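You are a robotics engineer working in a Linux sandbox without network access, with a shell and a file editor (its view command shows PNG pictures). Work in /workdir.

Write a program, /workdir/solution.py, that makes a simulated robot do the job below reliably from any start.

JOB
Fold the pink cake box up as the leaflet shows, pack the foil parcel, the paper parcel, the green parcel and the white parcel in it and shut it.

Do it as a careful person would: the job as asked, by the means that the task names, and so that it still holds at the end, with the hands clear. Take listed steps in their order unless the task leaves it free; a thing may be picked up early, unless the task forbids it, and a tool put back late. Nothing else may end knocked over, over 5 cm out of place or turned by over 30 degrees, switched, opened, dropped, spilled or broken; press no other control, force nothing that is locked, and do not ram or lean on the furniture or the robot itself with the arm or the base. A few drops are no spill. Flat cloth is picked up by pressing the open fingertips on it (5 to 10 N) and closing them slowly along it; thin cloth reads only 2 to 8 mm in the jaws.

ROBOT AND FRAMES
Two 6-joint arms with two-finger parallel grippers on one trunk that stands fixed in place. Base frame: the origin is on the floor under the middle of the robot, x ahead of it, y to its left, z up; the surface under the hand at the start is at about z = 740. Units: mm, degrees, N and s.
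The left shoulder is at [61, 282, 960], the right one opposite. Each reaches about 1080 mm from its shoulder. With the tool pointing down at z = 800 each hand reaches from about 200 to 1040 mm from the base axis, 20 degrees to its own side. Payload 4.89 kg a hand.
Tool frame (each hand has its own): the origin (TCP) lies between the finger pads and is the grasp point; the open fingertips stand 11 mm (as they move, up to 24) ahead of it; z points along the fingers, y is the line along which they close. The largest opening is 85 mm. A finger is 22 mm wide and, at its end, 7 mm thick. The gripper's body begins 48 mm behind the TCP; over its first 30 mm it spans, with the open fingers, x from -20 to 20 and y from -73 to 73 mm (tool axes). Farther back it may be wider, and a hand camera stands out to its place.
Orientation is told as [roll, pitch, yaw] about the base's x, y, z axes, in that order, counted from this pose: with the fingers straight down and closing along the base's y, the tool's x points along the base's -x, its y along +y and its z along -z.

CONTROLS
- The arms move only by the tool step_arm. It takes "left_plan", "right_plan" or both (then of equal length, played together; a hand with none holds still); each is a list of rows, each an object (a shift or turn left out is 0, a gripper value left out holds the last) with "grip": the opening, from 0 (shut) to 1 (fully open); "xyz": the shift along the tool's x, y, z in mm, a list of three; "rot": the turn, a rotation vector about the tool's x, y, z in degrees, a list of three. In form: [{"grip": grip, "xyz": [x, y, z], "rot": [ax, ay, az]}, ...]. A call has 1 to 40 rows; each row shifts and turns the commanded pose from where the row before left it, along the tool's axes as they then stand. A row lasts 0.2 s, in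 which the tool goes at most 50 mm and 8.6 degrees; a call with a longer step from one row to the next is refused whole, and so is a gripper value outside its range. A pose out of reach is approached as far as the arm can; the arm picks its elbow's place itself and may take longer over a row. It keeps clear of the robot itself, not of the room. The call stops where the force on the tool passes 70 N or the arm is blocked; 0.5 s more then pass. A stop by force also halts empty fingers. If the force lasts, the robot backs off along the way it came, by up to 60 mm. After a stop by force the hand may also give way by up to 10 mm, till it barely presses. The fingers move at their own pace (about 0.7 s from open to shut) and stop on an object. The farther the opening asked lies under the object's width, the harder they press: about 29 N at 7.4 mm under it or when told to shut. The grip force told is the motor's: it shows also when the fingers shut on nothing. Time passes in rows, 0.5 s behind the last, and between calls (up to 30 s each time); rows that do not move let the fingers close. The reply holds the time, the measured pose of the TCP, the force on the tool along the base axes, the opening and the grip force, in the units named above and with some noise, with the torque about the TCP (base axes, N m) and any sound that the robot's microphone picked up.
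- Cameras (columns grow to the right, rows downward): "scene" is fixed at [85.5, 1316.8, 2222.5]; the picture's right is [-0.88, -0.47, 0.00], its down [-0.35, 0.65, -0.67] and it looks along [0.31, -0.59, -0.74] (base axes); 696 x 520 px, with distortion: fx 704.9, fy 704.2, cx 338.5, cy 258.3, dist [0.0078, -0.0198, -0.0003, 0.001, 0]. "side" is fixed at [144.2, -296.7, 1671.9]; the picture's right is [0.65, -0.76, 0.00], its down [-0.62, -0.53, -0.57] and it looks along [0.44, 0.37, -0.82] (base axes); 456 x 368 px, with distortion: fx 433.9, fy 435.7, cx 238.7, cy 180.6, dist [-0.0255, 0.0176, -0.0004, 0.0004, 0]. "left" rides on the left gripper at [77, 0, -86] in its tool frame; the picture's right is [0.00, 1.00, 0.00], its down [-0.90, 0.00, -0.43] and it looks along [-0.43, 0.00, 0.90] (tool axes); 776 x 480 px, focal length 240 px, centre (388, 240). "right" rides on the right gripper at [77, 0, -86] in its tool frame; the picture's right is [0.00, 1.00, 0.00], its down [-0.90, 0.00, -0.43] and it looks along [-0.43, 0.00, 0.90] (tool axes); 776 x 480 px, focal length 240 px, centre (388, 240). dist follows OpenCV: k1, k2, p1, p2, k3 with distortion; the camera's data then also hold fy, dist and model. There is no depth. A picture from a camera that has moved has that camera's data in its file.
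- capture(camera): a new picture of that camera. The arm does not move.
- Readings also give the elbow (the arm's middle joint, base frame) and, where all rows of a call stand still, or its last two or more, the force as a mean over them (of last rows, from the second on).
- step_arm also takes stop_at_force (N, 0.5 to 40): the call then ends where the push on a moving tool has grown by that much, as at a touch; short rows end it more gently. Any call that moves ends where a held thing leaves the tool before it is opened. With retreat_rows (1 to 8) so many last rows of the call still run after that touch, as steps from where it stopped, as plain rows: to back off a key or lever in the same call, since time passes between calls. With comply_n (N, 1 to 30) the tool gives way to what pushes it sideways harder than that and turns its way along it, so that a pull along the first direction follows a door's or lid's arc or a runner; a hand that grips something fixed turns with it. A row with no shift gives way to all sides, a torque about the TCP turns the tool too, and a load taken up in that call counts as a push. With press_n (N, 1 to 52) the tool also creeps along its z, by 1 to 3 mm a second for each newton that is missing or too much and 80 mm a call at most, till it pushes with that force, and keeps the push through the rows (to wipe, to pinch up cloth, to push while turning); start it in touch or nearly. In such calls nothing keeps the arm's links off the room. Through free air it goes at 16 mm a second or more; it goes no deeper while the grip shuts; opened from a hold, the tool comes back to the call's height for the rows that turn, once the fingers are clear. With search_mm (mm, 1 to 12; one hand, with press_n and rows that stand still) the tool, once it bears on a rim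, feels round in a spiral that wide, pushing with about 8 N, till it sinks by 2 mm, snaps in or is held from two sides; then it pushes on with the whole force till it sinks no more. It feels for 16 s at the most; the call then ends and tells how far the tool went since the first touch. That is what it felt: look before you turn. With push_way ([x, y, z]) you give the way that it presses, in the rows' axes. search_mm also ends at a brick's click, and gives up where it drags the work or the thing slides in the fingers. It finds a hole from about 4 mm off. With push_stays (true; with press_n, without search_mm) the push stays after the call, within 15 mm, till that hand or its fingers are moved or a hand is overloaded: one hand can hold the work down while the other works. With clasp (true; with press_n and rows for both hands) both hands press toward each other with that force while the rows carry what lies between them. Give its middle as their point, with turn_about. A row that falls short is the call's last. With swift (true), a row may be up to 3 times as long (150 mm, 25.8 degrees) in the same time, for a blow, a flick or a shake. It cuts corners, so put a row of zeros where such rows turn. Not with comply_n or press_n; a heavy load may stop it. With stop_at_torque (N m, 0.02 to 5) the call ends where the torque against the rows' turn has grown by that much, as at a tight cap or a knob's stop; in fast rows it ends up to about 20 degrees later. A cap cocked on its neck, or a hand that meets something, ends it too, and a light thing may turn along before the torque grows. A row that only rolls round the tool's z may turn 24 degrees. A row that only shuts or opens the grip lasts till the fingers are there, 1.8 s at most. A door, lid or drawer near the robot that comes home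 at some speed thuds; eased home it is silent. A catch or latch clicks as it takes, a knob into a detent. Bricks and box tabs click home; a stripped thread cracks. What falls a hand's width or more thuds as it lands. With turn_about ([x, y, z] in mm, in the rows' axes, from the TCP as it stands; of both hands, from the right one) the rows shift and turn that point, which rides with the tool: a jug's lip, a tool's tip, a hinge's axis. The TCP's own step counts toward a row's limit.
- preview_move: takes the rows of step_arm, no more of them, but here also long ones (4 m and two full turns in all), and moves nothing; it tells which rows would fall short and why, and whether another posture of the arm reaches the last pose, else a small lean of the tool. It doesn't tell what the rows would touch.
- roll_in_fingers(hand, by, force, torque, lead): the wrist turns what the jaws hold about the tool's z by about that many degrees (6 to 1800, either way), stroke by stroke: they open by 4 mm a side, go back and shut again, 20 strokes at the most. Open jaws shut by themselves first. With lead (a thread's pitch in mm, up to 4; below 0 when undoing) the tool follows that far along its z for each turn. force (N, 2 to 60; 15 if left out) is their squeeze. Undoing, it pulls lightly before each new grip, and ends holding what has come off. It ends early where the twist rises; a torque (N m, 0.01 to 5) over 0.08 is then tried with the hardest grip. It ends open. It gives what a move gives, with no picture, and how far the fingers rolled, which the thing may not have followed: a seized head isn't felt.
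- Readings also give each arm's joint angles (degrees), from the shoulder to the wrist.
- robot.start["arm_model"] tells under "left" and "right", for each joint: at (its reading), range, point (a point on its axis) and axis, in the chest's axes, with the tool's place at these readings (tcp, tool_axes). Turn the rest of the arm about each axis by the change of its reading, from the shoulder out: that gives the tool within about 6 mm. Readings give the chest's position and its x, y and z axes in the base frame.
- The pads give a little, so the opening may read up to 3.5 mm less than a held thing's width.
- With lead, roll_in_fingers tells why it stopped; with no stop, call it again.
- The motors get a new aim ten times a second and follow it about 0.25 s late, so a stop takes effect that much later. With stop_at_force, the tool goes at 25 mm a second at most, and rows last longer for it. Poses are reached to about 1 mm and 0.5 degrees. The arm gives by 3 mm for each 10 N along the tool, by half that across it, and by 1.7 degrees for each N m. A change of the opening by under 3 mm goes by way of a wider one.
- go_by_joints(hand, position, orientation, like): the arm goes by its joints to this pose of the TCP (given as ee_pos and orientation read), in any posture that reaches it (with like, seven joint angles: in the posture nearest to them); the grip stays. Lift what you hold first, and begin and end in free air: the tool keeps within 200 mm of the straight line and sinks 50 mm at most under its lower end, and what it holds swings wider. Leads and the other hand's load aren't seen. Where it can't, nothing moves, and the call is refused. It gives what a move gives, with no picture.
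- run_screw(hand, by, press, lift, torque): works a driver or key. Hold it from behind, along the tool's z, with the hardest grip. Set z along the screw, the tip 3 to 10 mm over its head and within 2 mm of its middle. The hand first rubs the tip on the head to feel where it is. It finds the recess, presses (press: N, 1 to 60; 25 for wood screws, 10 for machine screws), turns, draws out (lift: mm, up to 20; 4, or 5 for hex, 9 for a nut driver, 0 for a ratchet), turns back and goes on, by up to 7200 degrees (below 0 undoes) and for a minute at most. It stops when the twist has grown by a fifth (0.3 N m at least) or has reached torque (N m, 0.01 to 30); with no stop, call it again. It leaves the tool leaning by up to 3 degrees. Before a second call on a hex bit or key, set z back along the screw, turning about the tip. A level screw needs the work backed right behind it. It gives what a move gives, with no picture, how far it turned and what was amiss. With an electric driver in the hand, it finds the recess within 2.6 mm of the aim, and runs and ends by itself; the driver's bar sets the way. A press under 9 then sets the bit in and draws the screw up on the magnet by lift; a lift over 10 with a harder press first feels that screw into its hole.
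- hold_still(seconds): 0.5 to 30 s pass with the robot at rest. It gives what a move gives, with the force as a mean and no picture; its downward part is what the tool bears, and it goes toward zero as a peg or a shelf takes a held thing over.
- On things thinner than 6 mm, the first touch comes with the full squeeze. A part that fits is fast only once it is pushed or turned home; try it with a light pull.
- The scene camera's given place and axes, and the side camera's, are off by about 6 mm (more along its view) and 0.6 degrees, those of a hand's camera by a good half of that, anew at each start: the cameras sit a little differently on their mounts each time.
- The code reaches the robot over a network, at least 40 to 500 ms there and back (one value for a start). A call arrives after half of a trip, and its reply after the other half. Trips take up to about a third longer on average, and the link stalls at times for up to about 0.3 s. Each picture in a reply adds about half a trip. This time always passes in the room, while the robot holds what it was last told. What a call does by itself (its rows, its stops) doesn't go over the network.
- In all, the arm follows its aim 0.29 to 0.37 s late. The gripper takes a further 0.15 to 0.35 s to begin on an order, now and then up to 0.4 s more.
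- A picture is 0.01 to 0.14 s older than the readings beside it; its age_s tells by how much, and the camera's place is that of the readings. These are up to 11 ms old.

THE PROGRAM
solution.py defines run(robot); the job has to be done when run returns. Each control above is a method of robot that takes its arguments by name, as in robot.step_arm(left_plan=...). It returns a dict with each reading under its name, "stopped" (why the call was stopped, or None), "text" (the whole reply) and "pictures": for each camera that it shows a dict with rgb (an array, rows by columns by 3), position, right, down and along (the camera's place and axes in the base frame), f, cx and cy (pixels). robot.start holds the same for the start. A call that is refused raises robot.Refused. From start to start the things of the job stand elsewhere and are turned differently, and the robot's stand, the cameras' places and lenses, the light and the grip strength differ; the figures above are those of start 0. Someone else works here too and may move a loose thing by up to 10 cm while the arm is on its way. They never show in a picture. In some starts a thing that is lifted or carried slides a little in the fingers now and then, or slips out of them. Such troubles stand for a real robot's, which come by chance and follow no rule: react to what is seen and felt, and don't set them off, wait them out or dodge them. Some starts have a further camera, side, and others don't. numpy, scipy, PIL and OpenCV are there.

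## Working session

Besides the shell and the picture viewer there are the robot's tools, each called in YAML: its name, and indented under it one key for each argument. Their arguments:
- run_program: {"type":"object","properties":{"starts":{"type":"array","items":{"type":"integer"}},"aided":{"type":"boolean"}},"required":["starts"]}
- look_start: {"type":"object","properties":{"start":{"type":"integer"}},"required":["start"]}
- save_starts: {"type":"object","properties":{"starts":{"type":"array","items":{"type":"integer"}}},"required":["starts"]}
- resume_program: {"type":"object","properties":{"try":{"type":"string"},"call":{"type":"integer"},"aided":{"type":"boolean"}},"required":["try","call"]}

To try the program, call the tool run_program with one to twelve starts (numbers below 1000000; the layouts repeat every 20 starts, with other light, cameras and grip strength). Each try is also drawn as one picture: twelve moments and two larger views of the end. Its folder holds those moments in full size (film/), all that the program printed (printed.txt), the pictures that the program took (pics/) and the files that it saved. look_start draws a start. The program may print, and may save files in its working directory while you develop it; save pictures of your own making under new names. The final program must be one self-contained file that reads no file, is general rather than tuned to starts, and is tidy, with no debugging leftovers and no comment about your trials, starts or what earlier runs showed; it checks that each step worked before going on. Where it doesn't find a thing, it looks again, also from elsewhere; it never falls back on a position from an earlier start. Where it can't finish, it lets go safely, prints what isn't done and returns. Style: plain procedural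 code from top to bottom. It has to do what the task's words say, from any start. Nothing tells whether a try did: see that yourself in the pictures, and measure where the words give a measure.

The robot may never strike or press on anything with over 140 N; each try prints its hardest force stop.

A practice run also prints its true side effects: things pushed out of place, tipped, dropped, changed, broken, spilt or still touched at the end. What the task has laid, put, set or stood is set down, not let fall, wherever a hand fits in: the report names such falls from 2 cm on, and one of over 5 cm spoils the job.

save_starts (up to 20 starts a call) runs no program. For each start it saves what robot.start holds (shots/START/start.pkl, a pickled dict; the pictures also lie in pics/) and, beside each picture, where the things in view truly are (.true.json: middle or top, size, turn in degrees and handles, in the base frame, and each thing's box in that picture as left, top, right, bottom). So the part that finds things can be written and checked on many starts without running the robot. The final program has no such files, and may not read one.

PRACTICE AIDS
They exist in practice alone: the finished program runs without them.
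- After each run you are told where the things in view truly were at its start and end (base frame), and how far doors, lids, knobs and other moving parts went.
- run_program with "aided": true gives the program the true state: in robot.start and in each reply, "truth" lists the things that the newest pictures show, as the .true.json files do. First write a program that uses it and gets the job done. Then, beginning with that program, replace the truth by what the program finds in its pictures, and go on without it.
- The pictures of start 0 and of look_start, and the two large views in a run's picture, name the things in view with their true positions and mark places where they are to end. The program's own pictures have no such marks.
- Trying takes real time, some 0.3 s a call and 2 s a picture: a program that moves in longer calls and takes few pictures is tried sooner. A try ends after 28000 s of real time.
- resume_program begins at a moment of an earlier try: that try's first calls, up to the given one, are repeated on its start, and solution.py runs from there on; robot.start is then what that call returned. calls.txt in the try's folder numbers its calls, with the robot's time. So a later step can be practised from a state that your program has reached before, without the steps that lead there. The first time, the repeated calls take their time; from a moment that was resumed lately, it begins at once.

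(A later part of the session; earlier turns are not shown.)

```bash
cd /workdir; cat runs/040_start5/log.txt | cut -c1-190
```

```text
1 l[440 658 347] F[0 0 1] left joints allow a turn about the tool's z of: [120.0, -220.0] f[ 746 -232   14]65 g[ 632 -183   14]63 p[ 689 -208   14]64 w[ 575 -158   14]62 box[451 199 741  -1]
2 r[505  -4 392] F[1 0 0] right joints allow a turn about the tool's z of: [140.0, -200.0] 
5 r[539  76 392] F[0 0 0] right joints allow a turn about the tool's z of: [230.0, -120.0] 
8 r[584 113 393] F[ 0  0 -1] right joints allow a turn about the tool's z of: [310.0, -40.0] 
11 r[ 439 -179  346] F[0 1 0] right joints allow a turn about the tool's z of: [160.0, -190.0] 
12 l[488 196 370] F[0 1 0] left joints allow a turn about the tool's z of: [180.0, -160.0] 
15 l[521 231 353] F[0 0 0] left joints allow a turn about the tool's z of: [90.0, -250.0] 
18 l[441 663 350] F[-1 -1  0] left joints allow a turn about the tool's z of: [120.0, -220.0] 
18 == survey [451.5 198.   -0.9] err[ 0.3 -1.3 -0.1]  share0.94 cpu2.0 
#1 call 18 t41 slide the blank away from the table edge
#2 call 18 t41 lift the front wall
  act
19 l[ 45 -55  18] F[ 0 -1  1] left joints allow a turn about the tool's z of: [260.0, -80.0] 
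20 l[ 46 -54   7] F[-1  1  1] left joints allow a turn about the tool's z of: [260.0, -80.0] TOUCH 
21 l[ 46 -54   6] F[-4  0 28] left joints allow a turn about the tool's z of: [260.0, -80.0] 
22 r[-148  -55    3] F[0 1 0] right joints allow a turn about the tool's z of: [120.0, -230.0] 
23 r[-150  -54    0] F[0 0 0] right joints allow a turn about the tool's z of: [120.0, -230.0] TOUCH 
24 r[-150  -54    0] F[-1  0  1] right joints allow a turn about the tool's z of: [120.0, -230.0] TOUCH 
25 r[-140  -54    0] F[-11   0   2] right joints allow a turn about the tool's z of: [120.0, -230.0] box[453 199 741  -1]
26 r[-117  -54   47] F[-10  -2   7] right joints allow a turn about the tool's z of: [120.0, -220.0] FW=48 box[455 200 741  -1]
27 r[-90 -54  45] F[-1 -1  0] right joints allow a turn about the tool's z of: [120.0, -220.0] FW=76
28 r[-60 -55  51] F[-1  0  2] right joints allow a turn about the tool's z of: [120.0, -220.0] FW=106
30 r[-131  -57   80] F[ 0 -1  0] right joints allow a turn about the tool's z of: [120.0, -220.0] FW=61
31 r[-130 -216   82] F[ 0 -1 -1] right joints allow a turn about the tool's z of: [130.0, -210.0] 
32 r[-131 -214  159] F[ 1  0 -1] right joints allow a turn about the tool's z of: [130.0, -210.0] 
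33 l[ 84 -25  63] F[0 0 0] left joints allow a turn about the tool's z of: [260.0, -90.0] 
34 l[ 83 -26  70] F[-1  1  0] left joints allow a turn about the tool's z of: [260.0, -90.0] 
35 l[-20 463 350] F[ 0  0 -1] left joints allow a turn about the tool's z of: [120.0, -220.0] 
36 r[  -4 -378  346] F[0 1 0] right joints allow a turn about the tool's z of: [160.0, -190.0] 
37 l[ 75  -1 302] F[ 0 -1  1] left joints allow a turn about the tool's z of: [180.0, -160.0] 
40 l[-18 461 348] F[0 0 0] left joints allow a turn about the tool's z of: [120.0, -220.0] 
41 r[  31 -116  275] F[0 1 0] right joints allow a turn about the tool's z of: [220.0, -120.0] 
44 r[  -8 -380  346] F[ 0  0 -1] right joints allow a turn about the tool's z of: [160.0, -190.0] 
44 == look [455.5 199.8  -0.8] err[-0.3 -1.   0.1] FW=61/60 share0.93 cpu0.5 
#3 call 44 t159 fold the front wall
  act
45 r[-86 -39  43] F[-1  0  0] right joints allow a turn about the tool's z of: [210.0, -130.0] 
46 r[-85 -38  34] F[ 1 -1  9] w2.1 right joints allow a turn about the tool's z of: [210.0, -130.0] FW=89 box[438 201 741  -1]
47 r[-29  23  33] F[-2 -3  8] w2.1 right joints allow a turn about the tool's z of: [190.0, -150.0] box[480 239 741 -20]
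48 r[-41 -39  19] F[-1  1  6] w2.4 right joints allow a turn about the tool's z of: [230.0, -120.0] FW=147 LFE=-8 RFE=-8 box[478 240 741 -20]
50 r[-66 -38  33] F[-1  0  5] w1.8 right joints allow a turn about the tool's z of: [190.0, -150.0] FW=90 box[480 240 741 -20]
51 r[-66 -39  36] F[ 0  0 -1] w42.1 right joints allow a turn about the tool's z of: [190.0, -150.0] 
52 r[-64 -41 113] F[0 1 0] w42.1 right joints allow a turn about the tool's z of: [190.0, -150.0] 
53 l[-181  381  348] F[0 0 1] left joints allow a turn about the tool's z of: [120.0, -220.0] 
54 r[ 104 -411  351] F[0 0 0] right joints allow a turn about the tool's z of: [160.0, -190.0] 
55 l[ 72  15 305] F[ 0 -1  0] left joints allow a turn about the tool's z of: [180.0, -160.0] 
58 l[-183  380  348] F[0 0 0] left joints allow a turn about the tool's z of: [120.0, -220.0] 
59 r[  69 -108  274] F[0 0 0] right joints allow a turn about the tool's z of: [220.0, -120.0] 
62 r[ 106 -407  350] F[1 0 0] right joints allow a turn about the tool's z of: [160.0, -190.0] 
62 == look [480.  239.1 -20.1] err[ 0.  -0.6 -0.1] FW=90/89 share0.84 cpu0.4 
#4 call 62 t283 move the box to where the hands can work on it
#5 call 62 t283 lift the right wing
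  act
63 l[209 -15  14] F[0 0 0] left joints allow a turn about the tool's z of: [160.0, -190.0] 
64 l[212 -15   4] F[0 0 0] left joints allow a turn about the tool's z of: [160.0, -190.0] TOUCH 
65 l[212 -16   3] F[-6 -2 29] left joints allow a turn about the tool's z of: [160.0, -190.0] 
66 r[ 217 -172   12] F[0 0 0] right joints allow a turn about the tool's z of: [30.0, -310.0] 
67 r[ 213 -172    0] F[1 1 1] right joints allow a turn about the tool's z of: [30.0, -310.0] TOUCH 
68 r[ 213 -165    1] F[0 0 0] right joints allow a turn about the tool's z of: [30.0, -310.0] TOUCH 
69 r[ 214 -163    1] F[  1 -13   4] right joints allow a turn about the tool's z of: [30.0, -310.0] 
70 r[ 214 -139   46] F[ 2 -6  6] right joints allow a turn about the tool's z of: [30.0, -310.0] RW=54
71 r[ 211 -193   38] F[0 0 0] right joints allow a turn about the tool's z of: [40.0, -310.0] RW=24
72 r[ 212 -196   40] F[ 1 -1  0] right joints allow a turn about the tool's z of: [40.0, -310.0] 
73 r[ 212 -196  121] F[ 0 -1  0] right joints allow a turn about the tool's z of: [40.0, -310.0] 
74 l[197   4  68] F[0 1 0] left joints allow a turn about the tool's z of: [150.0, -190.0] 
75 l[199   5  79] F[ 0  1 -1] left joints allow a turn about the tool's z of: [150.0, -190.0] 
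76 l[-176  382  352] F[0 1 0] left joints allow a turn about the tool's z of: [120.0, -220.0] 
77 r[ 108 -410  350] F[ 0  0 -1] right joints allow a turn about the tool's z of: [160.0, -190.0] 
78 l[ 74  17 306] F[ 0 -1  1] left joints allow a turn about the tool's z of: [180.0, -170.0] 
81 l[-178  386  352] F[-1  0  0] left joints allow a turn about the tool's z of: [120.0, -220.0] 
82 r[  67 -108  275] F[-1  0  0] right joints allow a turn about the tool's z of: [220.0, -120.0] 
85 r[ 107 -411  349] F[0 0 0] right joints allow a turn about the tool's z of: [160.0, -190.0] 
85 == look [481.1 240.8 -20. ] err[ 0.1 -0.7 -0.1] RW=24/24 share0.88 cpu0.5 
#6 call 85 t390 fold the back wall
  act
86 l[-37   0  18] F[-1  0 -1] left joints allow a turn about the tool's z of: [140.0, -200.0] 
87 l[-34   1   6] F[0 0 0] left joints allow a turn about the tool's z of: [140.0, -200.0] TOUCH FW=85 box[481 242 741 -20]
88 l[-34   1   5] F[-3 -5 22] left joints allow a turn about the tool's z of: [140.0, -200.0] 
89 r[ 210 -191   39] F[0 0 0] right joints allow a turn about the tool's z of: [40.0, -300.0] 
90 r[ 209 -180    9] F[ 0 -1 -1] right joints allow a turn about the tool's z of: [40.0, -300.0] 
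91 r[ 210 -143   10] F[ 0 -1  0] right joints allow a turn about the tool's z of: [40.0, -310.0] RW=33
92 r[107 -99 143] F[ 2 -1  0] right joints allow a turn about the tool's z of: [40.0, -300.0] BW=73 LID=8 RW=30 box[485 247 741 -16]
93 r[ 66 -53  53] F[1 0 1] right joints allow a turn about the tool's z of: [30.0, -310.0] BW=104 LID=1 RW=25
94 r[ 22 -53  30] F[14 -6 12] right joints allow a turn about the tool's z of: [30.0, -310.0] BW=153 LID=-53 RBE=-33
96 r[124 -62  40] F[0 0 0] right joints allow a turn about the tool's z of: [40.0, -300.0] BW=88 LID=-29
97 r[ 135 -216   60] F[-1  0  0] right joints allow a turn about the tool's z of: [50.0, -290.0] 
98 r[ 164 -265  112] F[-1  0  0] right joints allow a turn about the tool's z of: [60.0, -280.0] LBE=-34
99 l[-54  29  71] F[ 0 -1  0] left joints allow a turn about the tool's z of: [130.0, -210.0] 
100 l[-55  29  76] F[ 0 -1  0] left joints allow a turn about the tool's z of: [130.0, -210.0] 
101 l[-181  380  347] F[0 0 0] left joints allow a turn about the tool's z of: [120.0, -220.0] 
102 r[ 106 -409  347] F[ 0  0 -1] right joints allow a turn about the tool's z of: [160.0, -190.0] 
103 l[ 74  15 300] F[ 0 -1 -1] left joints allow a turn about the tool's z of: [180.0, -160.0] 
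106 l[-181  379  346] F[ 0  0 -1] left joints allow a turn about the tool's z of: [120.0, -220.0] 
107 r[  68 -107  274] F[0 0 0] right joints allow a turn about the tool's z of: [220.0, -120.0] 
110 r[ 104 -412  348] F[0 0 0] right joints allow a turn about the tool's z of: [160.0, -190.0] 
110 == look [484.6 245.9 -16.9] err[ 0.6 -0.6  0.2] BW=88/86 LID=-32/-29 share0.79 cpu0.8 
#7 call 110 t552 move the box to where the hands can work on it
  act
111 r[-71 -41  45] F[0 0 0] right joints allow a turn about the tool's z of: [190.0, -150.0] 
112 r[-71 -41  32] F[0 0 0] w1.9 right joints allow a turn about the tool's z of: [190.0, -150.0] FW=90 box[479 248 741 -17]
113 r[-35 -18  32] F[-1  0  2] w1.9 right joints allow a turn about the tool's z of: [210.0, -130.0] BW=84 box[507 281 741   0]
114 r[-71 -40  32] F[1 1 2] w1.9 right joints allow a turn about the tool's z of: [210.0, -130.0] FW=85
115 r[-71 -40  34] F[ 0  0 -1] w42.0 right joints allow a turn about the tool's z of: [210.0, -130.0] 
116 r[-78 -38 113] F[0 0 0] w42.0 right joints allow a turn about the tool's z of: [210.0, -130.0] 
117 l[-71 379 346] F[0 0 0] left joints allow a turn about the tool's z of: [120.0, -220.0] 
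118 r[ -70 -461  349] F[-1  0  0] right joints allow a turn about the tool's z of: [160.0, -190.0] 
119 l[ 75  -1 302] F[ 0  0 -1] left joints allow a turn about the tool's z of: [170.0, -170.0] 
122 l[-67 384 347] F[ 0  0 -1] left joints allow a turn about the tool's z of: [120.0, -220.0] 
123 r[  29 -111  273] F[0 0 0] right joints allow a turn about the tool's z of: [220.0, -120.0] 
126 r[ -73 -463  349] F[0 0 0] right joints allow a turn about the tool's z of: [160.0, -190.0] 
126 == look [508.5 280.1  -0. ] err[ 0.6 -0.8  0.2] LID=-35/-31 FLAP=4/-0 share0.77 cpu0.7 
#8 call 126 t607 fold in the left ears
  act
127 r[  -1 -202   15] F[0 0 0] right joints allow a turn about the tool's z of: [230.0, -110.0] 
128 r[  -3 -204    6] F[0 0 1] right joints allow a turn about the tool's z of: [230.0, -110.0] TOUCH 
129 r[  -2 -204    5] F[-6 -1 33] right joints allow a turn about the tool's z of: [230.0, -110.0] 
130 l[-109  231   43] F[0 0 0] left joints allow a turn about the tool's z of: [10.0, -330.0] 
131 l[-108  151   15] F[ 0 -1 -1] left joints allow a turn about the tool's z of: [20.0, -320.0] 
132 l[-27 134  21] F[0 1 0] left joints allow a turn about the tool's z of: [50.0, -300.0] LFE=66
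133 l[-28  79  22] F[0 0 0] left joints allow a turn about the tool's z of: [70.0, -280.0] LFE=135
135 l[-43 149  20] F[1 1 0] left joints allow a turn about the tool's z of: [40.0, -310.0] LFE=80
136 l[-45 201  92] F[ 0 -1  0] left joints allow a turn about the tool's z of: [30.0, -310.0] 
137 l[127 220  45] F[ 0  0 -1] left joints allow a turn about the tool's z of: [40.0, -300.0] 
138 l[125 142  14] F[0 0 2] left joints allow a turn about the tool's z of: [50.0, -300.0] 
139 l[ 32 134  24] F[0 1 0] left joints allow a turn about the tool's z of: [50.0, -300.0] LBE=64
140 l[34 81 23] F[2 0 3] left joints allow a turn about the tool's z of: [60.0, -280.0] TOUCH LBE=139 LFE=112
141 l[ 36 138  22] F[0 0 0] left joints allow a turn about the tool's z of: [40.0, -300.0] LBE=72 LFE=80
142 l[31 74 29] F[0 1 2] left joints allow a turn about the tool's z of: [70.0, -280.0] FW=92 LBE=140 LFE=108
144 l[ 46 146  22] F[0 0 0] left joints allow a turn about the tool's z of: [40.0, -300.0] LBE=83 LFE=72
145 l[ 46 195  89] F[0 0 1] left joints allow a turn about the tool's z of: [40.0, -300.0] 
146 l[ 46 241 155] F[0 0 0] left joints allow a turn about the tool's z of: [30.0, -310.0] 
147 r[   0 -231   65] F[-1  0  0] right joints allow a turn about the tool's z of: [230.0, -110.0] box[507 279 741   0]
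148 r[  -3 -232   80] F[-2  0  0] right joints allow a turn about the tool's z of: [230.0, -110.0] 
149 l[-72 380 345] F[ 1 -1  0] left joints allow a turn about the tool's z of: [120.0, -220.0] 
150 r[ -68 -460  350] F[0 0 0] right joints allow a turn about the tool's z of: [160.0, -190.0] 
151 l[ 74   2 301] F[0 0 0] left joints allow a turn about the tool's z of: [170.0, -170.0] 
154 l[-74 377 344] F[ 0  1 -1] left joints allow a turn about the tool's z of: [120.0, -220.0] 
155 r[  30 -114  274] F[0 0 0] right joints allow a turn about the tool's z of: [220.0, -120.0] 
158 r[ -71 -458  350] F[0 0 0] right joints allow a turn about the tool's z of: [160.0, -190.0] 
158 == look [507.6 278.6   0.3] err[ 0.5 -1.  -0.2] FLAP=6/-0 LFE=89/72 LBE=90/83 share0.88 cpu1.0 
#9 call 158 t779 fold in the right ears
  act
159 l[  1 205   9] F[0 0 0] left joints allow a turn about the tool's z of: [40.0, -300.0] 
160 l[ -1 205   6] F[-1  0  1] left joints allow a turn about the tool's z of: [40.0, -300.0] TOUCH 
161 l[  0 205   5] F[-7 -3 32] left joints allow a turn about the tool's z of: [40.0, -300.0] 
162 r[-114 -226   49] F[1 0 0] right joints allow a turn about the tool's z of: [230.0, -120.0] 
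163 r[-114 -146   18] F[0 0 1] right joints allow a turn about the tool's z of: [220.0, -120.0] 
164 r[ -33 -127   27] F[ 0 -1  0] right joints allow a turn about the tool's z of: [230.0, -110.0] RFE=70
165 r[-37 -72  26] F[ 0  0 -1] right joints allow a turn about the tool's z of: [230.0, -120.0] FW=85 RFE=148
167 r[ -50 -143   23] F[0 0 1] right joints allow a turn about the tool's z of: [220.0, -120.0] RFE=88
168 r[ -50 -193   93] F[1 0 0] right joints allow a turn about the tool's z of: [230.0, -110.0] 
169 r[ 118 -215   48] F[-1  0  0] right joints allow a turn about the tool's z of: [250.0, -100.0] 
170 r[ 119 -133   17] F[0 0 0] right joints allow a turn about the tool's z of: [240.0, -110.0] 
171 r[  25 -128   25] F[0 0 0] right joints allow a turn about the tool's z of: [220.0, -120.0] RBE=74
172 r[ 28 -73  25] F[2 0 3] right joints allow a turn about the tool's z of: [220.0, -120.0] RBE=139 RFE=130
174 r[  41 -143   24] F[0 0 0] right joints allow a turn about the tool's z of: [230.0, -110.0] RBE=83 RFE=88
175 r[  39 -193   94] F[ 0  0 -1] right joints allow a turn about the tool's z of: [230.0, -110.0] 
176 r[  42 -240  161] F[ 0 -1  0] right joints allow a turn about the tool's z of: [240.0, -100.0] 
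177 l[  0 232  69] F[-1  0  0] left joints allow a turn about the tool's z of: [40.0, -300.0] 
178 l[ -1 232  81] F[-1  0  0] left joints allow a turn about the tool's z of: [40.0, -300.0] 
179 l[-64 381 348] F[0 0 0] left joints allow a turn about the tool's z of: [120.0, -220.0] BW=80
180 r[ -76 -460  351] F[ 1  0 -1] right joints allow a turn about the tool's z of: [160.0, -190.0] 
181 l[ 76   5 304] F[ 0 -1 -1] left joints allow a turn about the tool's z of: [170.0, -170.0] FW=79
184 l[-65 386 349] F[-1  0 -1] left joints allow a turn about the tool's z of: [120.0, -220.0] 
185 r[  25 -112  276] F[1 1 0] right joints allow a turn about the tool's z of: [220.0, -120.0] 
188 r[ -75 -459  351] F[1 0 1] right joints allow a turn about the tool's z of: [160.0, -190.0] 
188 == look [508.3 279.3   0.2] err[ 0.1 -0.6 -0. ] FLAP=7/-0 RFE=91/88 RBE=85/83 share0.92 cpu1.0 
#10 call 188 t929 raise the left wall
  act
189 r[-11 -39  17] F[ 0 -1  0] right joints allow a turn about the tool's z of: [130.0, -210.0] 
190 r[-12 -39   3] F[0 1 2] right joints allow a turn about the tool's z of: [130.0, -210.0] TOUCH RFE=75
191 r[-12 -38   2] F[-7 -5 27] right joints allow a turn about the tool's z of: [130.0, -210.0] FW=82 box[508 281 741   0]
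192 l[-10 259   6] F[0 1 1] left joints allow a turn about the tool's z of: [50.0, -290.0] 
193 l[ -9 261   0] F[0 0 0] left joints allow a turn about the tool's z of: [50.0, -290.0] TOUCH 
194 l[ -9 254   0] F[ 1 -1  2] left joints allow a turn about the tool's z of: [50.0, -290.0] TOUCH 
195 l[ -9 250   0] F[-1  7  4] left joints allow a turn about the tool's z of: [50.0, -290.0] 
196 l[ -9 227  49] F[0 7 7] left joints allow a turn about the tool's z of: [50.0, -290.0] LIW=40 LWT=10
197 l[ -8 268  44] F[ 0 -1  1] left joints allow a turn about the tool's z of: [50.0, -290.0] LIW=16 LWT=0
198 l[ -8 256   9] F[1 0 0] left joints allow a turn about the tool's z of: [30.0, -310.0] 
199 l[ -8 214   9] F[0 0 0] left joints allow a turn about the tool's z of: [30.0, -310.0] LIW=23 LOW=7 LWT=5
200 l[ -8 117  49] F[0 2 0] left joints allow a turn about the tool's z of: [50.0, -290.0] LBE=92 LFE=92 LIW=16 LOW=91 LWT=1 RFE=72
202 l[ -8 259  92] F[-1  0  0] left joints allow a turn about the tool's z of: [30.0, -320.0] LFE=80
203 l[ -7 309 152] F[-1  0  0] left joints allow a turn about the tool's z of: [20.0, -320.0] LBE=83
204 r[-12 -62  66] F[0 1 0] right joints allow a turn about the tool's z of: [130.0, -210.0] 
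205 r[-13 -63  76] F[0 0 0] right joints allow a turn about the tool's z of: [130.0, -210.0] 
206 l[-65 378 349] F[ 0  0 -1] left joints allow a turn about the tool's z of: [120.0, -220.0] 
207 r[ -71 -458  346] F[0 0 0] right joints allow a turn about the tool's z of: [160.0, -190.0] LOW=50
208 l[ 80   0 301] F[-1 -1  0] left joints allow a turn about the tool's z of: [170.0, -170.0] 
211 l[-67 379 351] F[-1  0  0] left joints allow a turn about the tool's z of: [120.0, -220.0] 
212 r[  29 -114  271] F[ 0 -1  0] right joints allow a turn about the tool's z of: [220.0, -120.0] 
215 r[ -69 -461  347] F[0 0 0] right joints allow a turn about the tool's z of: [160.0, -190.0] 
215 == look [509.6 279.9   0.1] err[ 0.6 -1.   0.1] FLAP=8/-0 LIW=12/16 RFE=88/71 share0.92 cpu1.1 
#11 call 215 t1070 raise the right wall
  act
216 l[-6 39 15] F[-1  0  1] left joints allow a turn about the tool's z of: [160.0, -190.0] 
217 l[-5 39  3] F[0 0 0] left joints allow a turn about the tool's z of: [160.0, -190.0] TOUCH 
218 l[-5 39  2] F[-5 -1 26] left joints allow a turn about the tool's z of: [160.0, -190.0] LOW=45
219 r[  -9 -259    8] F[0 0 1] right joints allow a turn about the tool's z of: [230.0, -110.0] LFE=77
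220 r[  -7 -256    0] F[ 0 -1  0] right joints allow a turn about the tool's z of: [230.0, -110.0] TOUCH 
221 r[  -8 -248    0] F[ 0 -2  0] right joints allow a turn about the tool's z of: [230.0, -110.0] TOUCH box[510 281 741   0]
222 r[  -8 -247    1] F[  0 -11   0] right joints allow a turn about the tool's z of: [230.0, -110.0] 
223 r[  -7 -221   51] F[-1 -6  6] right joints allow a turn about the tool's z of: [230.0, -120.0] RIW=43 RWT=10 box[510 283 741   0]
224 r[  -8 -268   44] F[1 0 0] right joints allow a turn about the tool's z of: [230.0, -110.0] RIW=18 RWT=0
225 r[  -8 -254   10] F[1 1 0] right joints allow a turn about the tool's z of: [240.0, -100.0] 
226 r[  -9 -215   10] F[ 0 -1  1] right joints allow a turn about the tool's z of: [230.0, -110.0] RIW=24 ROW=5 RWT=4
227 r[  -8 -116   49] F[0 0 0] right joints allow a turn about the tool's z of: [220.0, -120.0] RBE=89 RFE=89 RIW=18 ROW=88 RWT=1
229 r[  -6 -258   89] F[0 0 0] right joints allow a turn about the tool's z of: [240.0, -100.0] 
230 r[  -8 -313  150] F[0 0 1] right joints allow a turn about the tool's z of: [250.0, -90.0] RBE=83
231 l[-6 64 69] F[ 0  0 -1] left joints allow a turn about the tool's z of: [150.0, -190.0] 
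232 l[-5 63 79] F[0 0 0] left joints allow a turn about the tool's z of: [150.0, -190.0] 
233 l[-68 379 347] F[-1  0  0] left joints allow a turn about the tool's z of: [120.0, -220.0] ROW=48
234 r[ -68 -462  348] F[0 0 1] right joints allow a turn about the tool's z of: [160.0, -190.0] 
235 l[ 76  -3 304] F[-1  0  0] left joints allow a turn about the tool's z of: [170.0, -170.0] 
238 l[-65 377 352] F[0 0 1] left joints allow a turn about the tool's z of: [120.0, -220.0] 
239 r[  28 -116  269] F[0 0 0] right joints allow a turn about the tool's z of: [220.0, -120.0] 
242 r[ -68 -463  350] F[ 0  0 -1] right joints allow a turn about the tool's z of: [160.0, -190.0] 
242 == look [511.  281.8   0.1] err[ 0.  -1.1  0.1] FLAP=9/-0 RFE=71/88 ROW=54/48 RIW=9/18 share0.91 cpu1.2 
#12 call 242 t1219 lock the right wall
  act
243 l[-7 41 14] F[1 2 0] left joints allow a turn about the tool's z of: [150.0, -190.0] 
244 l[-7 41  3] F[0 0 1] left joints allow a turn about the tool's z of: [150.0, -190.0] TOUCH 
245 l[-8 41  2] F[-3  0 25] left joints allow a turn about the tool's z of: [150.0, -190.0] LOW=40
246 r[  -3 -243   91] F[0 0 0] w76.1 right joints allow a turn about the tool's z of: [150.0, -190.0] 
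247 r[  -4 -233   67] F[ 0  0 -1] w76.1 right joints allow a turn about the tool's z of: [150.0, -200.0] 
248 r[ -4 -89  46] F[0 0 1] w73.5 right joints allow a turn about the tool's z of: [130.0, -210.0] RBE=89 RIW=74 ROW=89 RWT=15
249 r[ -5 -90  27] F[0 0 4] w46.6 right joints allow a turn about the tool's z of: [130.0, -210.0] RIW=115 RWT=19
250 l[ -7  80 118] F[-1 -1  0] left joints allow a turn about the tool's z of: [150.0, -190.0] 
251 l[ -8  81 126] F[0 0 0] left joints allow a turn about the tool's z of: [150.0, -190.0] 
252 r[ -4 -99  21] F[ 1 -1  1] w20.5 right joints allow a turn about the tool's z of: [130.0, -210.0] RIW=120 RWT=42 box[510 281 744   0]
253 r[  -4 -104   28] F[0 0 0] w11.4 right joints allow a turn about the tool's z of: [130.0, -220.0] RWT=55
254 r[  -5 -104   28] F[ 0 -1 -1] w6.5 right joints allow a turn about the tool's z of: [130.0, -220.0] RIW=124
255 l[  34 -101   80] F[ 0 -1  0] left joints allow a turn about the tool's z of: [120.0, -220.0] BW=83
256 l[  36 -101   70] F[0 1 1] left joints allow a turn about the tool's z of: [120.0, -220.0] TOUCH 
257 l[  35 -101   67] F[-6  1 29] left joints allow a turn about the tool's z of: [120.0, -220.0] RIW=104 RWT=77
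258 l[ 36 -71 115] F[-1  0  0] left joints allow a turn about the tool's z of: [120.0, -220.0] box[511 283 742   1]
259 l[ -1 150 198] F[0 0 0] left joints allow a turn about the tool's z of: [90.0, -250.0] 
PRINT While trying to lock the right wall: the tabs did not click
260 l[ 10 182 272] F[0 0 0] left joints allow a turn about the tool's z of: [90.0, -250.0] 
261 r[  -6 -104   29] F[0 0 0] w28.0 right joints allow a turn about the tool's z of: [130.0, -220.0] RWT=73
262 r[ -54 -105   92] F[ 0 -1  1] w28.0 right joints allow a turn about the tool's z of: [120.0, -220.0] 
263 l[-71 377 348] F[ 1 -1  0] left joints allow a turn about the tool's z of: [120.0, -220.0] 
264 r[ -71 -465  351] F[0 0 0] right joints allow a turn about the tool's z of: [160.0, -190.0] 
265 l[ 74  -5 305] F[0 0 0] left joints allow a turn about the tool's z of: [170.0, -170.0] 
268 l[-74 377 350] F[-1  1  0] left joints allow a turn about the tool's z of: [120.0, -220.0] 
269 r[  26 -113  274] F[0 0 0] right joints allow a turn about the tool's z of: [220.0, -120.0] 
272 r[ -71 -464  351] F[0 1 0] right joints allow a turn about the tool's z of: [160.0, -190.0] 
272 == look [511.3 279.8   1.1] err[ 1.2 -2.2  0.1] FLAP=6/-0 ROW=90/90 RWT=90/73 RIW=90/106 share0.90 cpu1.1 
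#13 call 272 t1354 move the box to where the hands can work on it
  act
273 r[ -20 -103   48] F[0 1 0] w42.1 right joints allow a turn about the tool's z of: [130.0, -220.0] 
274 r[ -19 -103   45] F[0 0 0] w6.4 right joints allow a turn about the tool's z of: [130.0, -220.0] RIW=107
275 r[ -14 -185   45] F[0 0 0] w6.4 right joints allow a turn about the tool's z of: [130.0, -210.0] LFE=80 box[518 200 741   1]
276 r[ -21 -103   47] F[0 0 0] w28.5 right joints allow a turn about the tool's z of: [130.0, -210.0] RIW=91 RWT=53 box[517 195 741   1]
277 r[ -46 -104  121] F[0 1 0] w28.5 right joints allow a turn about the tool's z of: [130.0, -210.0] RBE=83 RIW=71 ROW=51 RWT=38 box[505 199 741  -3]
278 l[-83 460 350] F[0 0 0] left joints allow a turn about the tool's z of: [120.0, -220.0] 
279 r[ -81 -379  352] F[ 0 -1 -1] right joints allow a turn about the tool's z of: [160.0, -190.0] 
280 l[ 75  -3 304] F[ 1  1 -1] left joints allow a turn about the tool's z of: [180.0, -160.0] 
283 l[-80 457 349] F[-1 -1 -1] left joints allow a turn about the tool's z of: [120.0, -220.0] 
284 r[  27 -113  277] F[0 1 1] right joints allow a turn about the tool's z of: [230.0, -120.0] 
287 r[ -82 -381  352] F[ 0  0 -1] right joints allow a turn about the tool's z of: [160.0, -190.0] 
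287 == look [506.2 197.2  -3.3] err[ 1.1 -1.5  0. ] FLAP=6/-0 RBE=90/83 RWT=73/38 RIW=106/71 share0.85 cpu1.1 
  act
288 r[ -23 -102   51] F[-1 -1  0] w42.5 right joints allow a turn about the tool's z of: [120.0, -220.0] LID=-32 RBE=78 RIW=78 ROW=26 RWT=44 box[515 218 741  -7]
289 r[ -22 -102   48] F[-1  0  2] w2.0 right joints allow a turn about the tool's z of: [120.0, -220.0] FW=73 RFE=71 RIW=63 ROW=-0 RWT=27 box[512 271 741  -3]
PRINT While trying to move the box to where the hands can work on it: the side wall is not between the fingers
290 r[ -23 -102   49] F[0 0 0] w28.2 right joints allow a turn about the tool's z of: [120.0, -220.0] ROW=9
291 r[ -45 -103  125] F[1 0 1] w28.2 right joints allow a turn about the tool's z of: [120.0, -220.0] RIW=59 ROW=14 RWT=32 box[510 269 741  -3]
292 l[-90 454 350] F[0 0 0] left joints allow a turn about the tool's z of: [120.0, -220.0] 
293 r[ -40 -383  353] F[-1  1  0] right joints allow a turn about the tool's z of: [160.0, -190.0] 
294 l[ 76   2 305] F[0 0 0] left joints allow a turn about the tool's z of: [180.0, -160.0] 
297 l[-92 450 350] F[0 0 0] left joints allow a turn about the tool's z of: [120.0, -220.0] 
298 r[  34 -113  276] F[1 0 0] right joints allow a turn about the tool's z of: [230.0, -120.0] 
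301 r[ -45 -382  351] F[0 0 0] right joints allow a turn about the tool's z of: [160.0, -190.0] 
301 == look [510.7 268.7  -3.1] err[ 0.2 -0.9 -0.1] FLAP=5/-0 RFE=88/71 RBE=83/78 ROW=7/14 RWT=38/32 RIW=71/59 share0.88 cpu0.9 
  act
302 r[ -22 -104   45] F[0 1 0] w42.1 right joints allow a turn about the tool's z of: [120.0, -220.0] 
303 r[ -21 -105   42] F[ 0 -2  0] w2.2 right joints allow a turn about the tool's z of: [120.0, -220.0] RFE=90
PRINT While trying to move the box to where the hands can work on it: the side wall is not between the fingers
304 r[ -21 -105   44] F[-1 -1  0] w28.2 right joints allow a turn about the tool's z of: [120.0, -220.0] 
305 r[ -48 -104  122] F[0 0 0] w28.2 right joints allow a turn about the tool's z of: [120.0, -220.0] 
306 l[-93 379 350] F[0 0 0] left joints allow a turn about the tool's z of: [120.0, -220.0] 
307 r[ -47 -453  353] F[0 0 0] right joints allow a turn about the tool's z of: [160.0, -190.0] 
308 l[ 76   1 306] F[ 0 -2  0] left joints allow a turn about the tool's z of: [170.0, -170.0] 
311 l[-90 386 352] F[0 0 0] left joints allow a turn about the tool's z of: [120.0, -220.0] 
312 r[  33 -114  277] F[0 1 0] right joints allow a turn about the tool's z of: [220.0, -120.0] 
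315 r[ -49 -455  350] F[1 0 0] right joints allow a turn about the tool's z of: [160.0, -190.0] 
315 == look [509.8 265.6  -2.5] err[ 0.8 -2.3  0.2] FLAP=9/-0 RFE=71/88 share0.88 cpu0.9 
  act
316 r[ -19 -104   49] F[-1  0 -1] w42.1 right joints allow a turn about the tool's z of: [120.0, -220.0] 
317 r[ -17 -104   47] F[0 0 0] w2.1 right joints allow a turn about the tool's z of: [120.0, -220.0] BW=80 box[509 267 741  -2]
PRINT While trying to move the box to where the hands can work on it: the side wall is not between the fingers
318 r[ -18 -104   48] F[0 0 0] w27.9 right joints allow a turn about the tool's z of: [120.0, -220.0] 
319 r[ -48 -103  124] F[-1  0 -1] w27.9 right joints allow a turn about the tool's z of: [120.0, -220.0] 
320 l[-86 388 352] F[-1  0  0] left joints allow a turn about the tool's z of: [120.0, -220.0] 
321 r[ -49 -451  355] F[-1  0  0] right joints allow a turn about the tool's z of: [160.0, -190.0] 
322 l[ 76   3 303] F[ 0 -1  0] left joints allow a turn about the tool's z of: [170.0, -170.0] 
325 l[-89 387 350] F[-1  0  0] left joints allow a turn about the tool's z of: [120.0, -220.0] 
326 r[  31 -112  277] F[0 0 1] right joints allow a turn about the tool's z of: [220.0, -120.0] 
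329 r[ -48 -452  354] F[0 0 1] right joints allow a turn about the tool's z of: [160.0, -190.0] 
329 == look [509.5 264.9  -2.1] err[ 0.6 -2.7  0.3] FLAP=10/-0 LFE=72/79 share0.87 cpu0.8 
330 l[-87 387 350] F[0 0 1] left joints allow a turn about the tool's z of: [120.0, -220.0] 
331 r[ -50 -451  354] F[-1  0  0] right joints allow a turn about the tool's z of: [160.0, -190.0] 
PRINT Not done, nor what follows it: move the box to where the hands can work on it
end t1540 BW=80 FLAP=-0 FW=73 LBE=81 LFE=79 LIW=16 LOW=41 LWT=0 LW=0 LID=-33 RBE=78 RFE=88 RIW=60 ROW=14 RWT=32 RW=24
```

```bash
cd /workdir; cat runs/040_start18/log.txt | cut -c1-190 | awk 'NR<32 || /==|#|PRINT/' ; sed -n '/raise the right wall/,$p' runs/040_start18/log.txt | head -70 | cut -c1-150
```

```text
1 l[439 660 348] F[ 0 -1  0] left joints allow a turn about the tool's z of: [120.0, -220.0] f[ 434 -179   14]-87 g[ 558 -169   14]-89 p[ 496 -174   14]-88 w[ 620 -164   14]-90 box[545 197 7
2 r[508   0 392] F[0 1 0] right joints allow a turn about the tool's z of: [140.0, -200.0] 
5 r[541  77 392] F[0 0 1] right joints allow a turn about the tool's z of: [230.0, -120.0] 
8 r[584 114 394] F[0 0 0] right joints allow a turn about the tool's z of: [310.0, -40.0] 
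11 r[ 439 -179  349] F[0 1 0] right joints allow a turn about the tool's z of: [160.0, -190.0] 
12 l[511 261 371] F[ 0 -1  0] left joints allow a turn about the tool's z of: [170.0, -170.0] 
15 l[544 297 353] F[0 0 0] left joints allow a turn about the tool's z of: [80.0, -260.0] 
18 l[439 661 349] F[0 0 0] left joints allow a turn about the tool's z of: [120.0, -220.0] 
18 == survey [544.9 195.4  89.7] err[-0.6 -1.4  0. ]  share0.95 cpu2.0 
#1 call 18 t38 slide the blank away from the table edge
#2 call 18 t38 lift the front wall
  act
19 l[ 45 -56  17] F[1 0 0] left joints allow a turn about the tool's z of: [160.0, -180.0] 
20 l[ 46 -54   4] F[1 0 1] left joints allow a turn about the tool's z of: [160.0, -180.0] TOUCH 
21 l[ 46 -54   2] F[ 0  9 28] left joints allow a turn about the tool's z of: [160.0, -180.0] 
22 r[-148  -53    7] F[1 0 0] right joints allow a turn about the tool's z of: [230.0, -110.0] 
23 r[-146  -54    0] F[0 0 0] right joints allow a turn about the tool's z of: [230.0, -110.0] TOUCH 
24 r[-140  -54    1] F[-1  1  0] right joints allow a turn about the tool's z of: [230.0, -110.0] TOUCH 
25 r[-139  -55    1] F[-10  -1   3] right joints allow a turn about the tool's z of: [230.0, -110.0] box[547 197 741  90]
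26 r[-116  -55   48] F[-9  2  5] right joints allow a turn about the tool's z of: [230.0, -110.0] FW=48
27 r[-92 -55  61] F[-12   7  33] right joints allow a turn about the tool's z of: [230.0, -120.0] FW=73
28 r[-47 -55  58] F[16  4 41] right joints allow a turn about the tool's z of: [220.0, -120.0] FW=115
30 r[-96 -57  59] F[-1  2  5] right joints allow a turn about the tool's z of: [230.0, -110.0] stopped in row 7 (right hand): the force on the tool passed its limit at 79 N (the readings are
PRINT While trying to lift the front wall: the right hand was stopped: stopped in row 7 (right hand): the force on the tool passed its limit at 79 N (the readings are from after the stop); t
31 r[-98 -57 138] F[0 0 0] right joints allow a turn about the tool's z of: [230.0, -110.0] 
32 l[ 91 -57  70] F[0 0 0] left joints allow a turn about the tool's z of: [150.0, -190.0] 
33 l[ 89 -54  70] F[ 1  0 -1] left joints allow a turn about the tool's z of: [150.0, -190.0] 
34 l[463 104 350] F[0 0 0] left joints allow a turn about the tool's z of: [120.0, -220.0] 
35 r[-379  103  347] F[0 0 0] right joints allow a turn about the tool's z of: [160.0, -190.0] 
36 l[ 30 -48 302] F[ 0  0 -1] left joints allow a turn about the tool's z of: [180.0, -160.0] 
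39 l[465 108 349] F[0 0 0] left joints allow a turn about the tool's z of: [120.0, -220.0] 
43 == look [548.3 199.6  90.4] err[-0.2 -0.4 -0.2] FW=67/66 share0.94 cpu0.4 
#3 call 43 t164 fold the front wall
61 == look [479.9 241.5 -20.1] err[-0.9 -0.  -0. ] FW=90/89 share0.84 cpu0.5 
#4 call 61 t282 move the box to where the hands can work on it
#5 call 61 t282 lift the right wing
84 == look [480.6 242.9 -20. ] err[-1.1 -0.6  0.1] RW=24/22 share0.84 cpu0.6 
#6 call 84 t388 fold the back wall
109 == look [483.8 247.3 -16.2] err[-0.8 -0.2  0.1] BW=87/86 LID=-30/-28 share0.81 cpu0.8 
#7 call 109 t547 move the box to where the hands can work on it
125 == look [509.3 279.8   0.3] err[-0.5  0.2  0. ]  share0.81 cpu0.7 
#8 call 125 t600 fold in the left ears
155 == look [509.6 278.2   0.3] err[-0.5 -0.4 -0.1] LFE=89/79 LBE=84/83 share0.84 cpu0.9 
#9 call 155 t765 fold in the right ears
185 == look [509.8 279.6   0.3] err[-1.1 -0.   0.1] RFE=91/84 RBE=89/84 share0.92 cpu0.9 
#10 call 185 t913 raise the left wall
212 == look [510.3 277.9   0.2] err[-0.7 -1.1  0.2] LIW=6/16 RFE=84/76 share0.91 cpu0.9 
#11 call 212 t1051 raise the right wall
PRINT While trying to raise the right wall: the finger did not get under the side wall
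236 == look [510.7 281.3   0.6] err[-0.2  0.4 -0.1] ROW=9/0 RIW=1/17 share0.92 cpu0.9 
263 == look [511.7 282.5   0.9] err[-0.5 -0.1  0.1] RFE=76/71 ROW=15/0 RIW=59/77 share0.84 cpu1.4 
290 == look [512.  283.5   1. ] err[-0.1  0.6  0. ] RFE=71/83 ROW=3/0 RIW=76/78 share0.91 cpu1.2 
317 == look [512.2 284.3   1.1] err[-0.7  0.  -0.1] ROW=3/0 RIW=76/78 share0.92 cpu1.2 
PRINT Not done, nor what follows it: raise the right wall
#11 call 212 t1051 raise the right wall
  act
213 l[-10  39  14] F[0 0 0] left joints allow a turn about the tool's z of: [160.0, -190.0] 
214 l[-9 39  3] F[-1  0  0] left joints allow a turn about the tool's z of: [160.0, -190.0] TOUCH LOW=40
215 l[-9 39  2] F[-4 -3 28] left joints allow a turn about the tool's z of: [160.0, -190.0] LFE=82 LOW=32
216 r[ -11 -252   10] F[-1  0  1] right joints allow a turn about the tool's z of: [230.0, -110.0] 
217 r[  -9 -253    0] F[-1  0  2] right joints allow a turn about the tool's z of: [230.0, -110.0] TOUCH 
218 r[ -10 -248    0] F[0 1 0] right joints allow a turn about the tool's z of: [230.0, -110.0] TOUCH 
219 r[  -9 -247    0] F[ -1 -10   2] right joints allow a turn about the tool's z of: [230.0, -110.0] 
220 r[  -9 -224   49] F[ 0 -8  7] right joints allow a turn about the tool's z of: [230.0, -120.0] RIW=40 RWT=10 box[511 281 741   1]
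221 r[  -8 -267   44] F[ 1  0 -1] right joints allow a turn about the tool's z of: [230.0, -110.0] RIW=15 RWT=-0
222 r[  -9 -255   10] F[0 0 0] right joints allow a turn about the tool's z of: [240.0, -100.0] 
223 r[  -8 -242    9] F[0 1 1] right joints allow a turn about the tool's z of: [240.0, -100.0] TOUCH 
PRINT While trying to raise the right wall: the finger did not get under the side wall
224 r[  -7 -293   72] F[0 0 0] right joints allow a turn about the tool's z of: [240.0, -100.0] 
225 l[-9 64 71] F[1 0 0] left joints allow a turn about the tool's z of: [150.0, -190.0] LOW=37
226 l[-9 63 78] F[0 0 1] left joints allow a turn about the tool's z of: [150.0, -190.0] 
227 l[-72 380 348] F[-1  0  0] left joints allow a turn about the tool's z of: [120.0, -220.0] 
228 r[ -70 -463  346] F[1 0 1] right joints allow a turn about the tool's z of: [160.0, -190.0] 
229 l[ 76  -1 299] F[0 0 0] left joints allow a turn about the tool's z of: [170.0, -170.0] 
232 l[-71 383 347] F[0 0 1] left joints allow a turn about the tool's z of: [120.0, -220.0] 
233 r[  30 -117  275] F[-1  0  2] right joints allow a turn about the tool's z of: [220.0, -120.0] 
236 r[ -70 -462  349] F[0 1 0] right joints allow a turn about the tool's z of: [160.0, -190.0] 
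236 == look [510.7 281.3   0.6] err[-0.2  0.4 -0.1] ROW=9/0 RIW=1/17 share0.92 cpu0.9 
  act
237 l[-9 39 12] F[2 1 0] left joints allow a turn about the tool's z of: [160.0, -190.0] 
238 l[-8 39  3] F[0 0 0] left joints allow a turn about the tool's z of: [160.0, -190.0] TOUCH 
239 l[-8 39  2] F[-5 -2 26] left joints allow a turn about the tool's z of: [160.0, -190.0] LOW=31
240 r[  -8 -258    8] F[0 1 0] right joints allow a turn about the tool's z of: [230.0, -110.0] 
241 r[  -9 -258    0] F[0 1 2] right joints allow a turn about the tool's z of: [230.0, -110.0] TOUCH 
242 r[  -9 -245    1] F[ 1 -1  0] right joints allow a turn about the tool's z of: [230.0, -110.0] TOUCH 
243 r[  -8 -243    2] F[  0 -11   4] right joints allow a turn about the tool's z of: [230.0, -110.0] RIW=19 box[512 283 741   1]
244 r[  -8 -165   48] F[ 0 -1 -1] right joints allow a turn about the tool's z of: [220.0, -120.0] RIW=94 ROW=16 RWT=12
245 r[  -8 -270   46] F[-1  0 -1] right joints allow a turn about the tool's z of: [230.0, -110.0] RIW=46 ROW=2 RWT=1
246 r[  -9 -254   10] F[0 0 0] right joints allow a turn about the tool's z of: [240.0, -100.0] 
247 r[  -8 -214    9] F[1 1 1] right joints allow a turn about the tool's z of: [240.0, -110.0] 
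248 r[  -8 -117   50] F[0 0 3] right joints allow a turn about the tool's z of: [220.0, -120.0] RFE=83 RIW=129 RWT=8
250 r[  -8 -260   89] F[1 0 1] right joints allow a turn about the tool's z of: [240.0, -100.0] FW=88 LOW=24 RIW=77 RWT=1
251 r[  -7 -312  150] F[0 0 0] right joints allow a turn about the tool's z of: [250.0, -90.0] RFE=71
252 l[-8 64 70] F[0 1 0] left joints allow a turn about the tool's z of: [150.0, -190.0] LOW=31
253 l[-7 62 77] F[0 1 0] left joints allow a turn about the tool's z of: [150.0, -190.0] 
254 l[-66 380 348] F[0 1 0] left joints allow a turn about the tool's z of: [120.0, -220.0] 
255 r[ -75 -461  349] F[0 0 1] right joints allow a turn about the tool's z of: [160.0, -190.0] 
256 l[ 76  -1 303] F[1 0 0] left joints allow a turn about the tool's z of: [170.0, -170.0] 
259 l[-68 383 349] F[0 0 1] left joints allow a turn about the tool's z of: [120.0, -220.0] 
260 r[  28 -115  273] F[0 0 0] right joints allow a turn about the tool's z of: [220.0, -120.0] 
263 r[ -77 -462  352] F[ 0 -1  0] right joints allow a turn about the tool's z of: [160.0, -190.0] 
263 == look [511.7 282.5   0.9] err[-0.5 -0.1  0.1] RFE=76/71 ROW=15/0 RIW=59/77 share0.84 cpu1.4 
  act
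264 l[-8 37 13] F[ 0  0 -1] left joints allow a turn about the tool's z of: [160.0, -190.0] 
265 l[-7 41  3] F[ 0 -1  0] left joints allow a turn about the tool's z of: [160.0, -190.0] TOUCH 
266 l[-7 41  2] F[-3 -1 25] left joints allow a turn about the tool's z of: [160.0, -190.0] LOW=24
267 r[ -14 -257    9] F[0 0 0] right joints allow a turn about the tool's z of: [230.0, -110.0] 
268 r[ -14 -258    0] F[1 1 1] right joints allow a turn about the tool's z of: [230.0, -110.0] TOUCH 
269 r[ -13 -257    0] F[ 0 -1  1] right joints allow a turn about the tool's z of: [230.0, -110.0] TOUCH 
270 r[ -12 -245    0] F[ 0 -2  2] right joints allow a turn about the tool's z of: [230.0, -110.0] 
271 r[ -12 -145   47] F[0 0 0] right joints allow a turn about the tool's z of: [220.0, -120.0] RIW=125 ROW=5 RWT=6
272 r[  -8 -269   47] F[0 0 0] right joints allow a turn about the tool's z of: [230.0, -110.0] RIW=77 ROW=1 RWT=1
273 r[  -8 -255   10] F[0 0 0] right joints allow a turn about the tool's z of: [240.0, -100.0] 
274 r[  -8 -215   10] F[0 0 0] right joints allow a turn about the tool's z of: [230.0, -110.0] 
275 r[  -7 -117   49] F[0 0 1] right joints allow a turn about the tool's z of: [220.0, -120.0] RFE=84 RIW=132 ROW=4 RWT=7
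277 r[  -7 -259   88] F[1 0 0] right joints allow a turn about the tool's z of: [240.0, -100.0] RIW=78 RWT=1
278 r[  -8 -311  150] F[0 0 1] right joints allow a turn about the tool's z of: [250.0, -90.0] 
279 l[-7 65 70] F[0 0 0] left joints allow a turn about the tool's z of: [150.0, -190.0] LOW=30
280 l[-8 65 78] F[0 1 0] left joints allow a turn about the tool's z of: [150.0, -190.0] 
281 l[-66 379 348] F[-1  0  0] left joints allow a turn about the tool's z of: [120.0, -220.0] ROW=0
282 r[ -77 -460  348] F[0 0 0] right joints allow a turn about the tool's z of: [160.0, -190.0] 
283 l[ 77   0 303] F[1 1 0] left joints allow a turn about the tool's z of: [170.0, -170.0] 
286 l[-67 379 348] F[ 0  0 -1] left joints allow a turn about the tool's z of: [120.0, -220.0] 
287 r[  29 -113  272] F[ 0 -1  0] right joints allow a turn about the tool's z of: [220.0, -120.0] 
```

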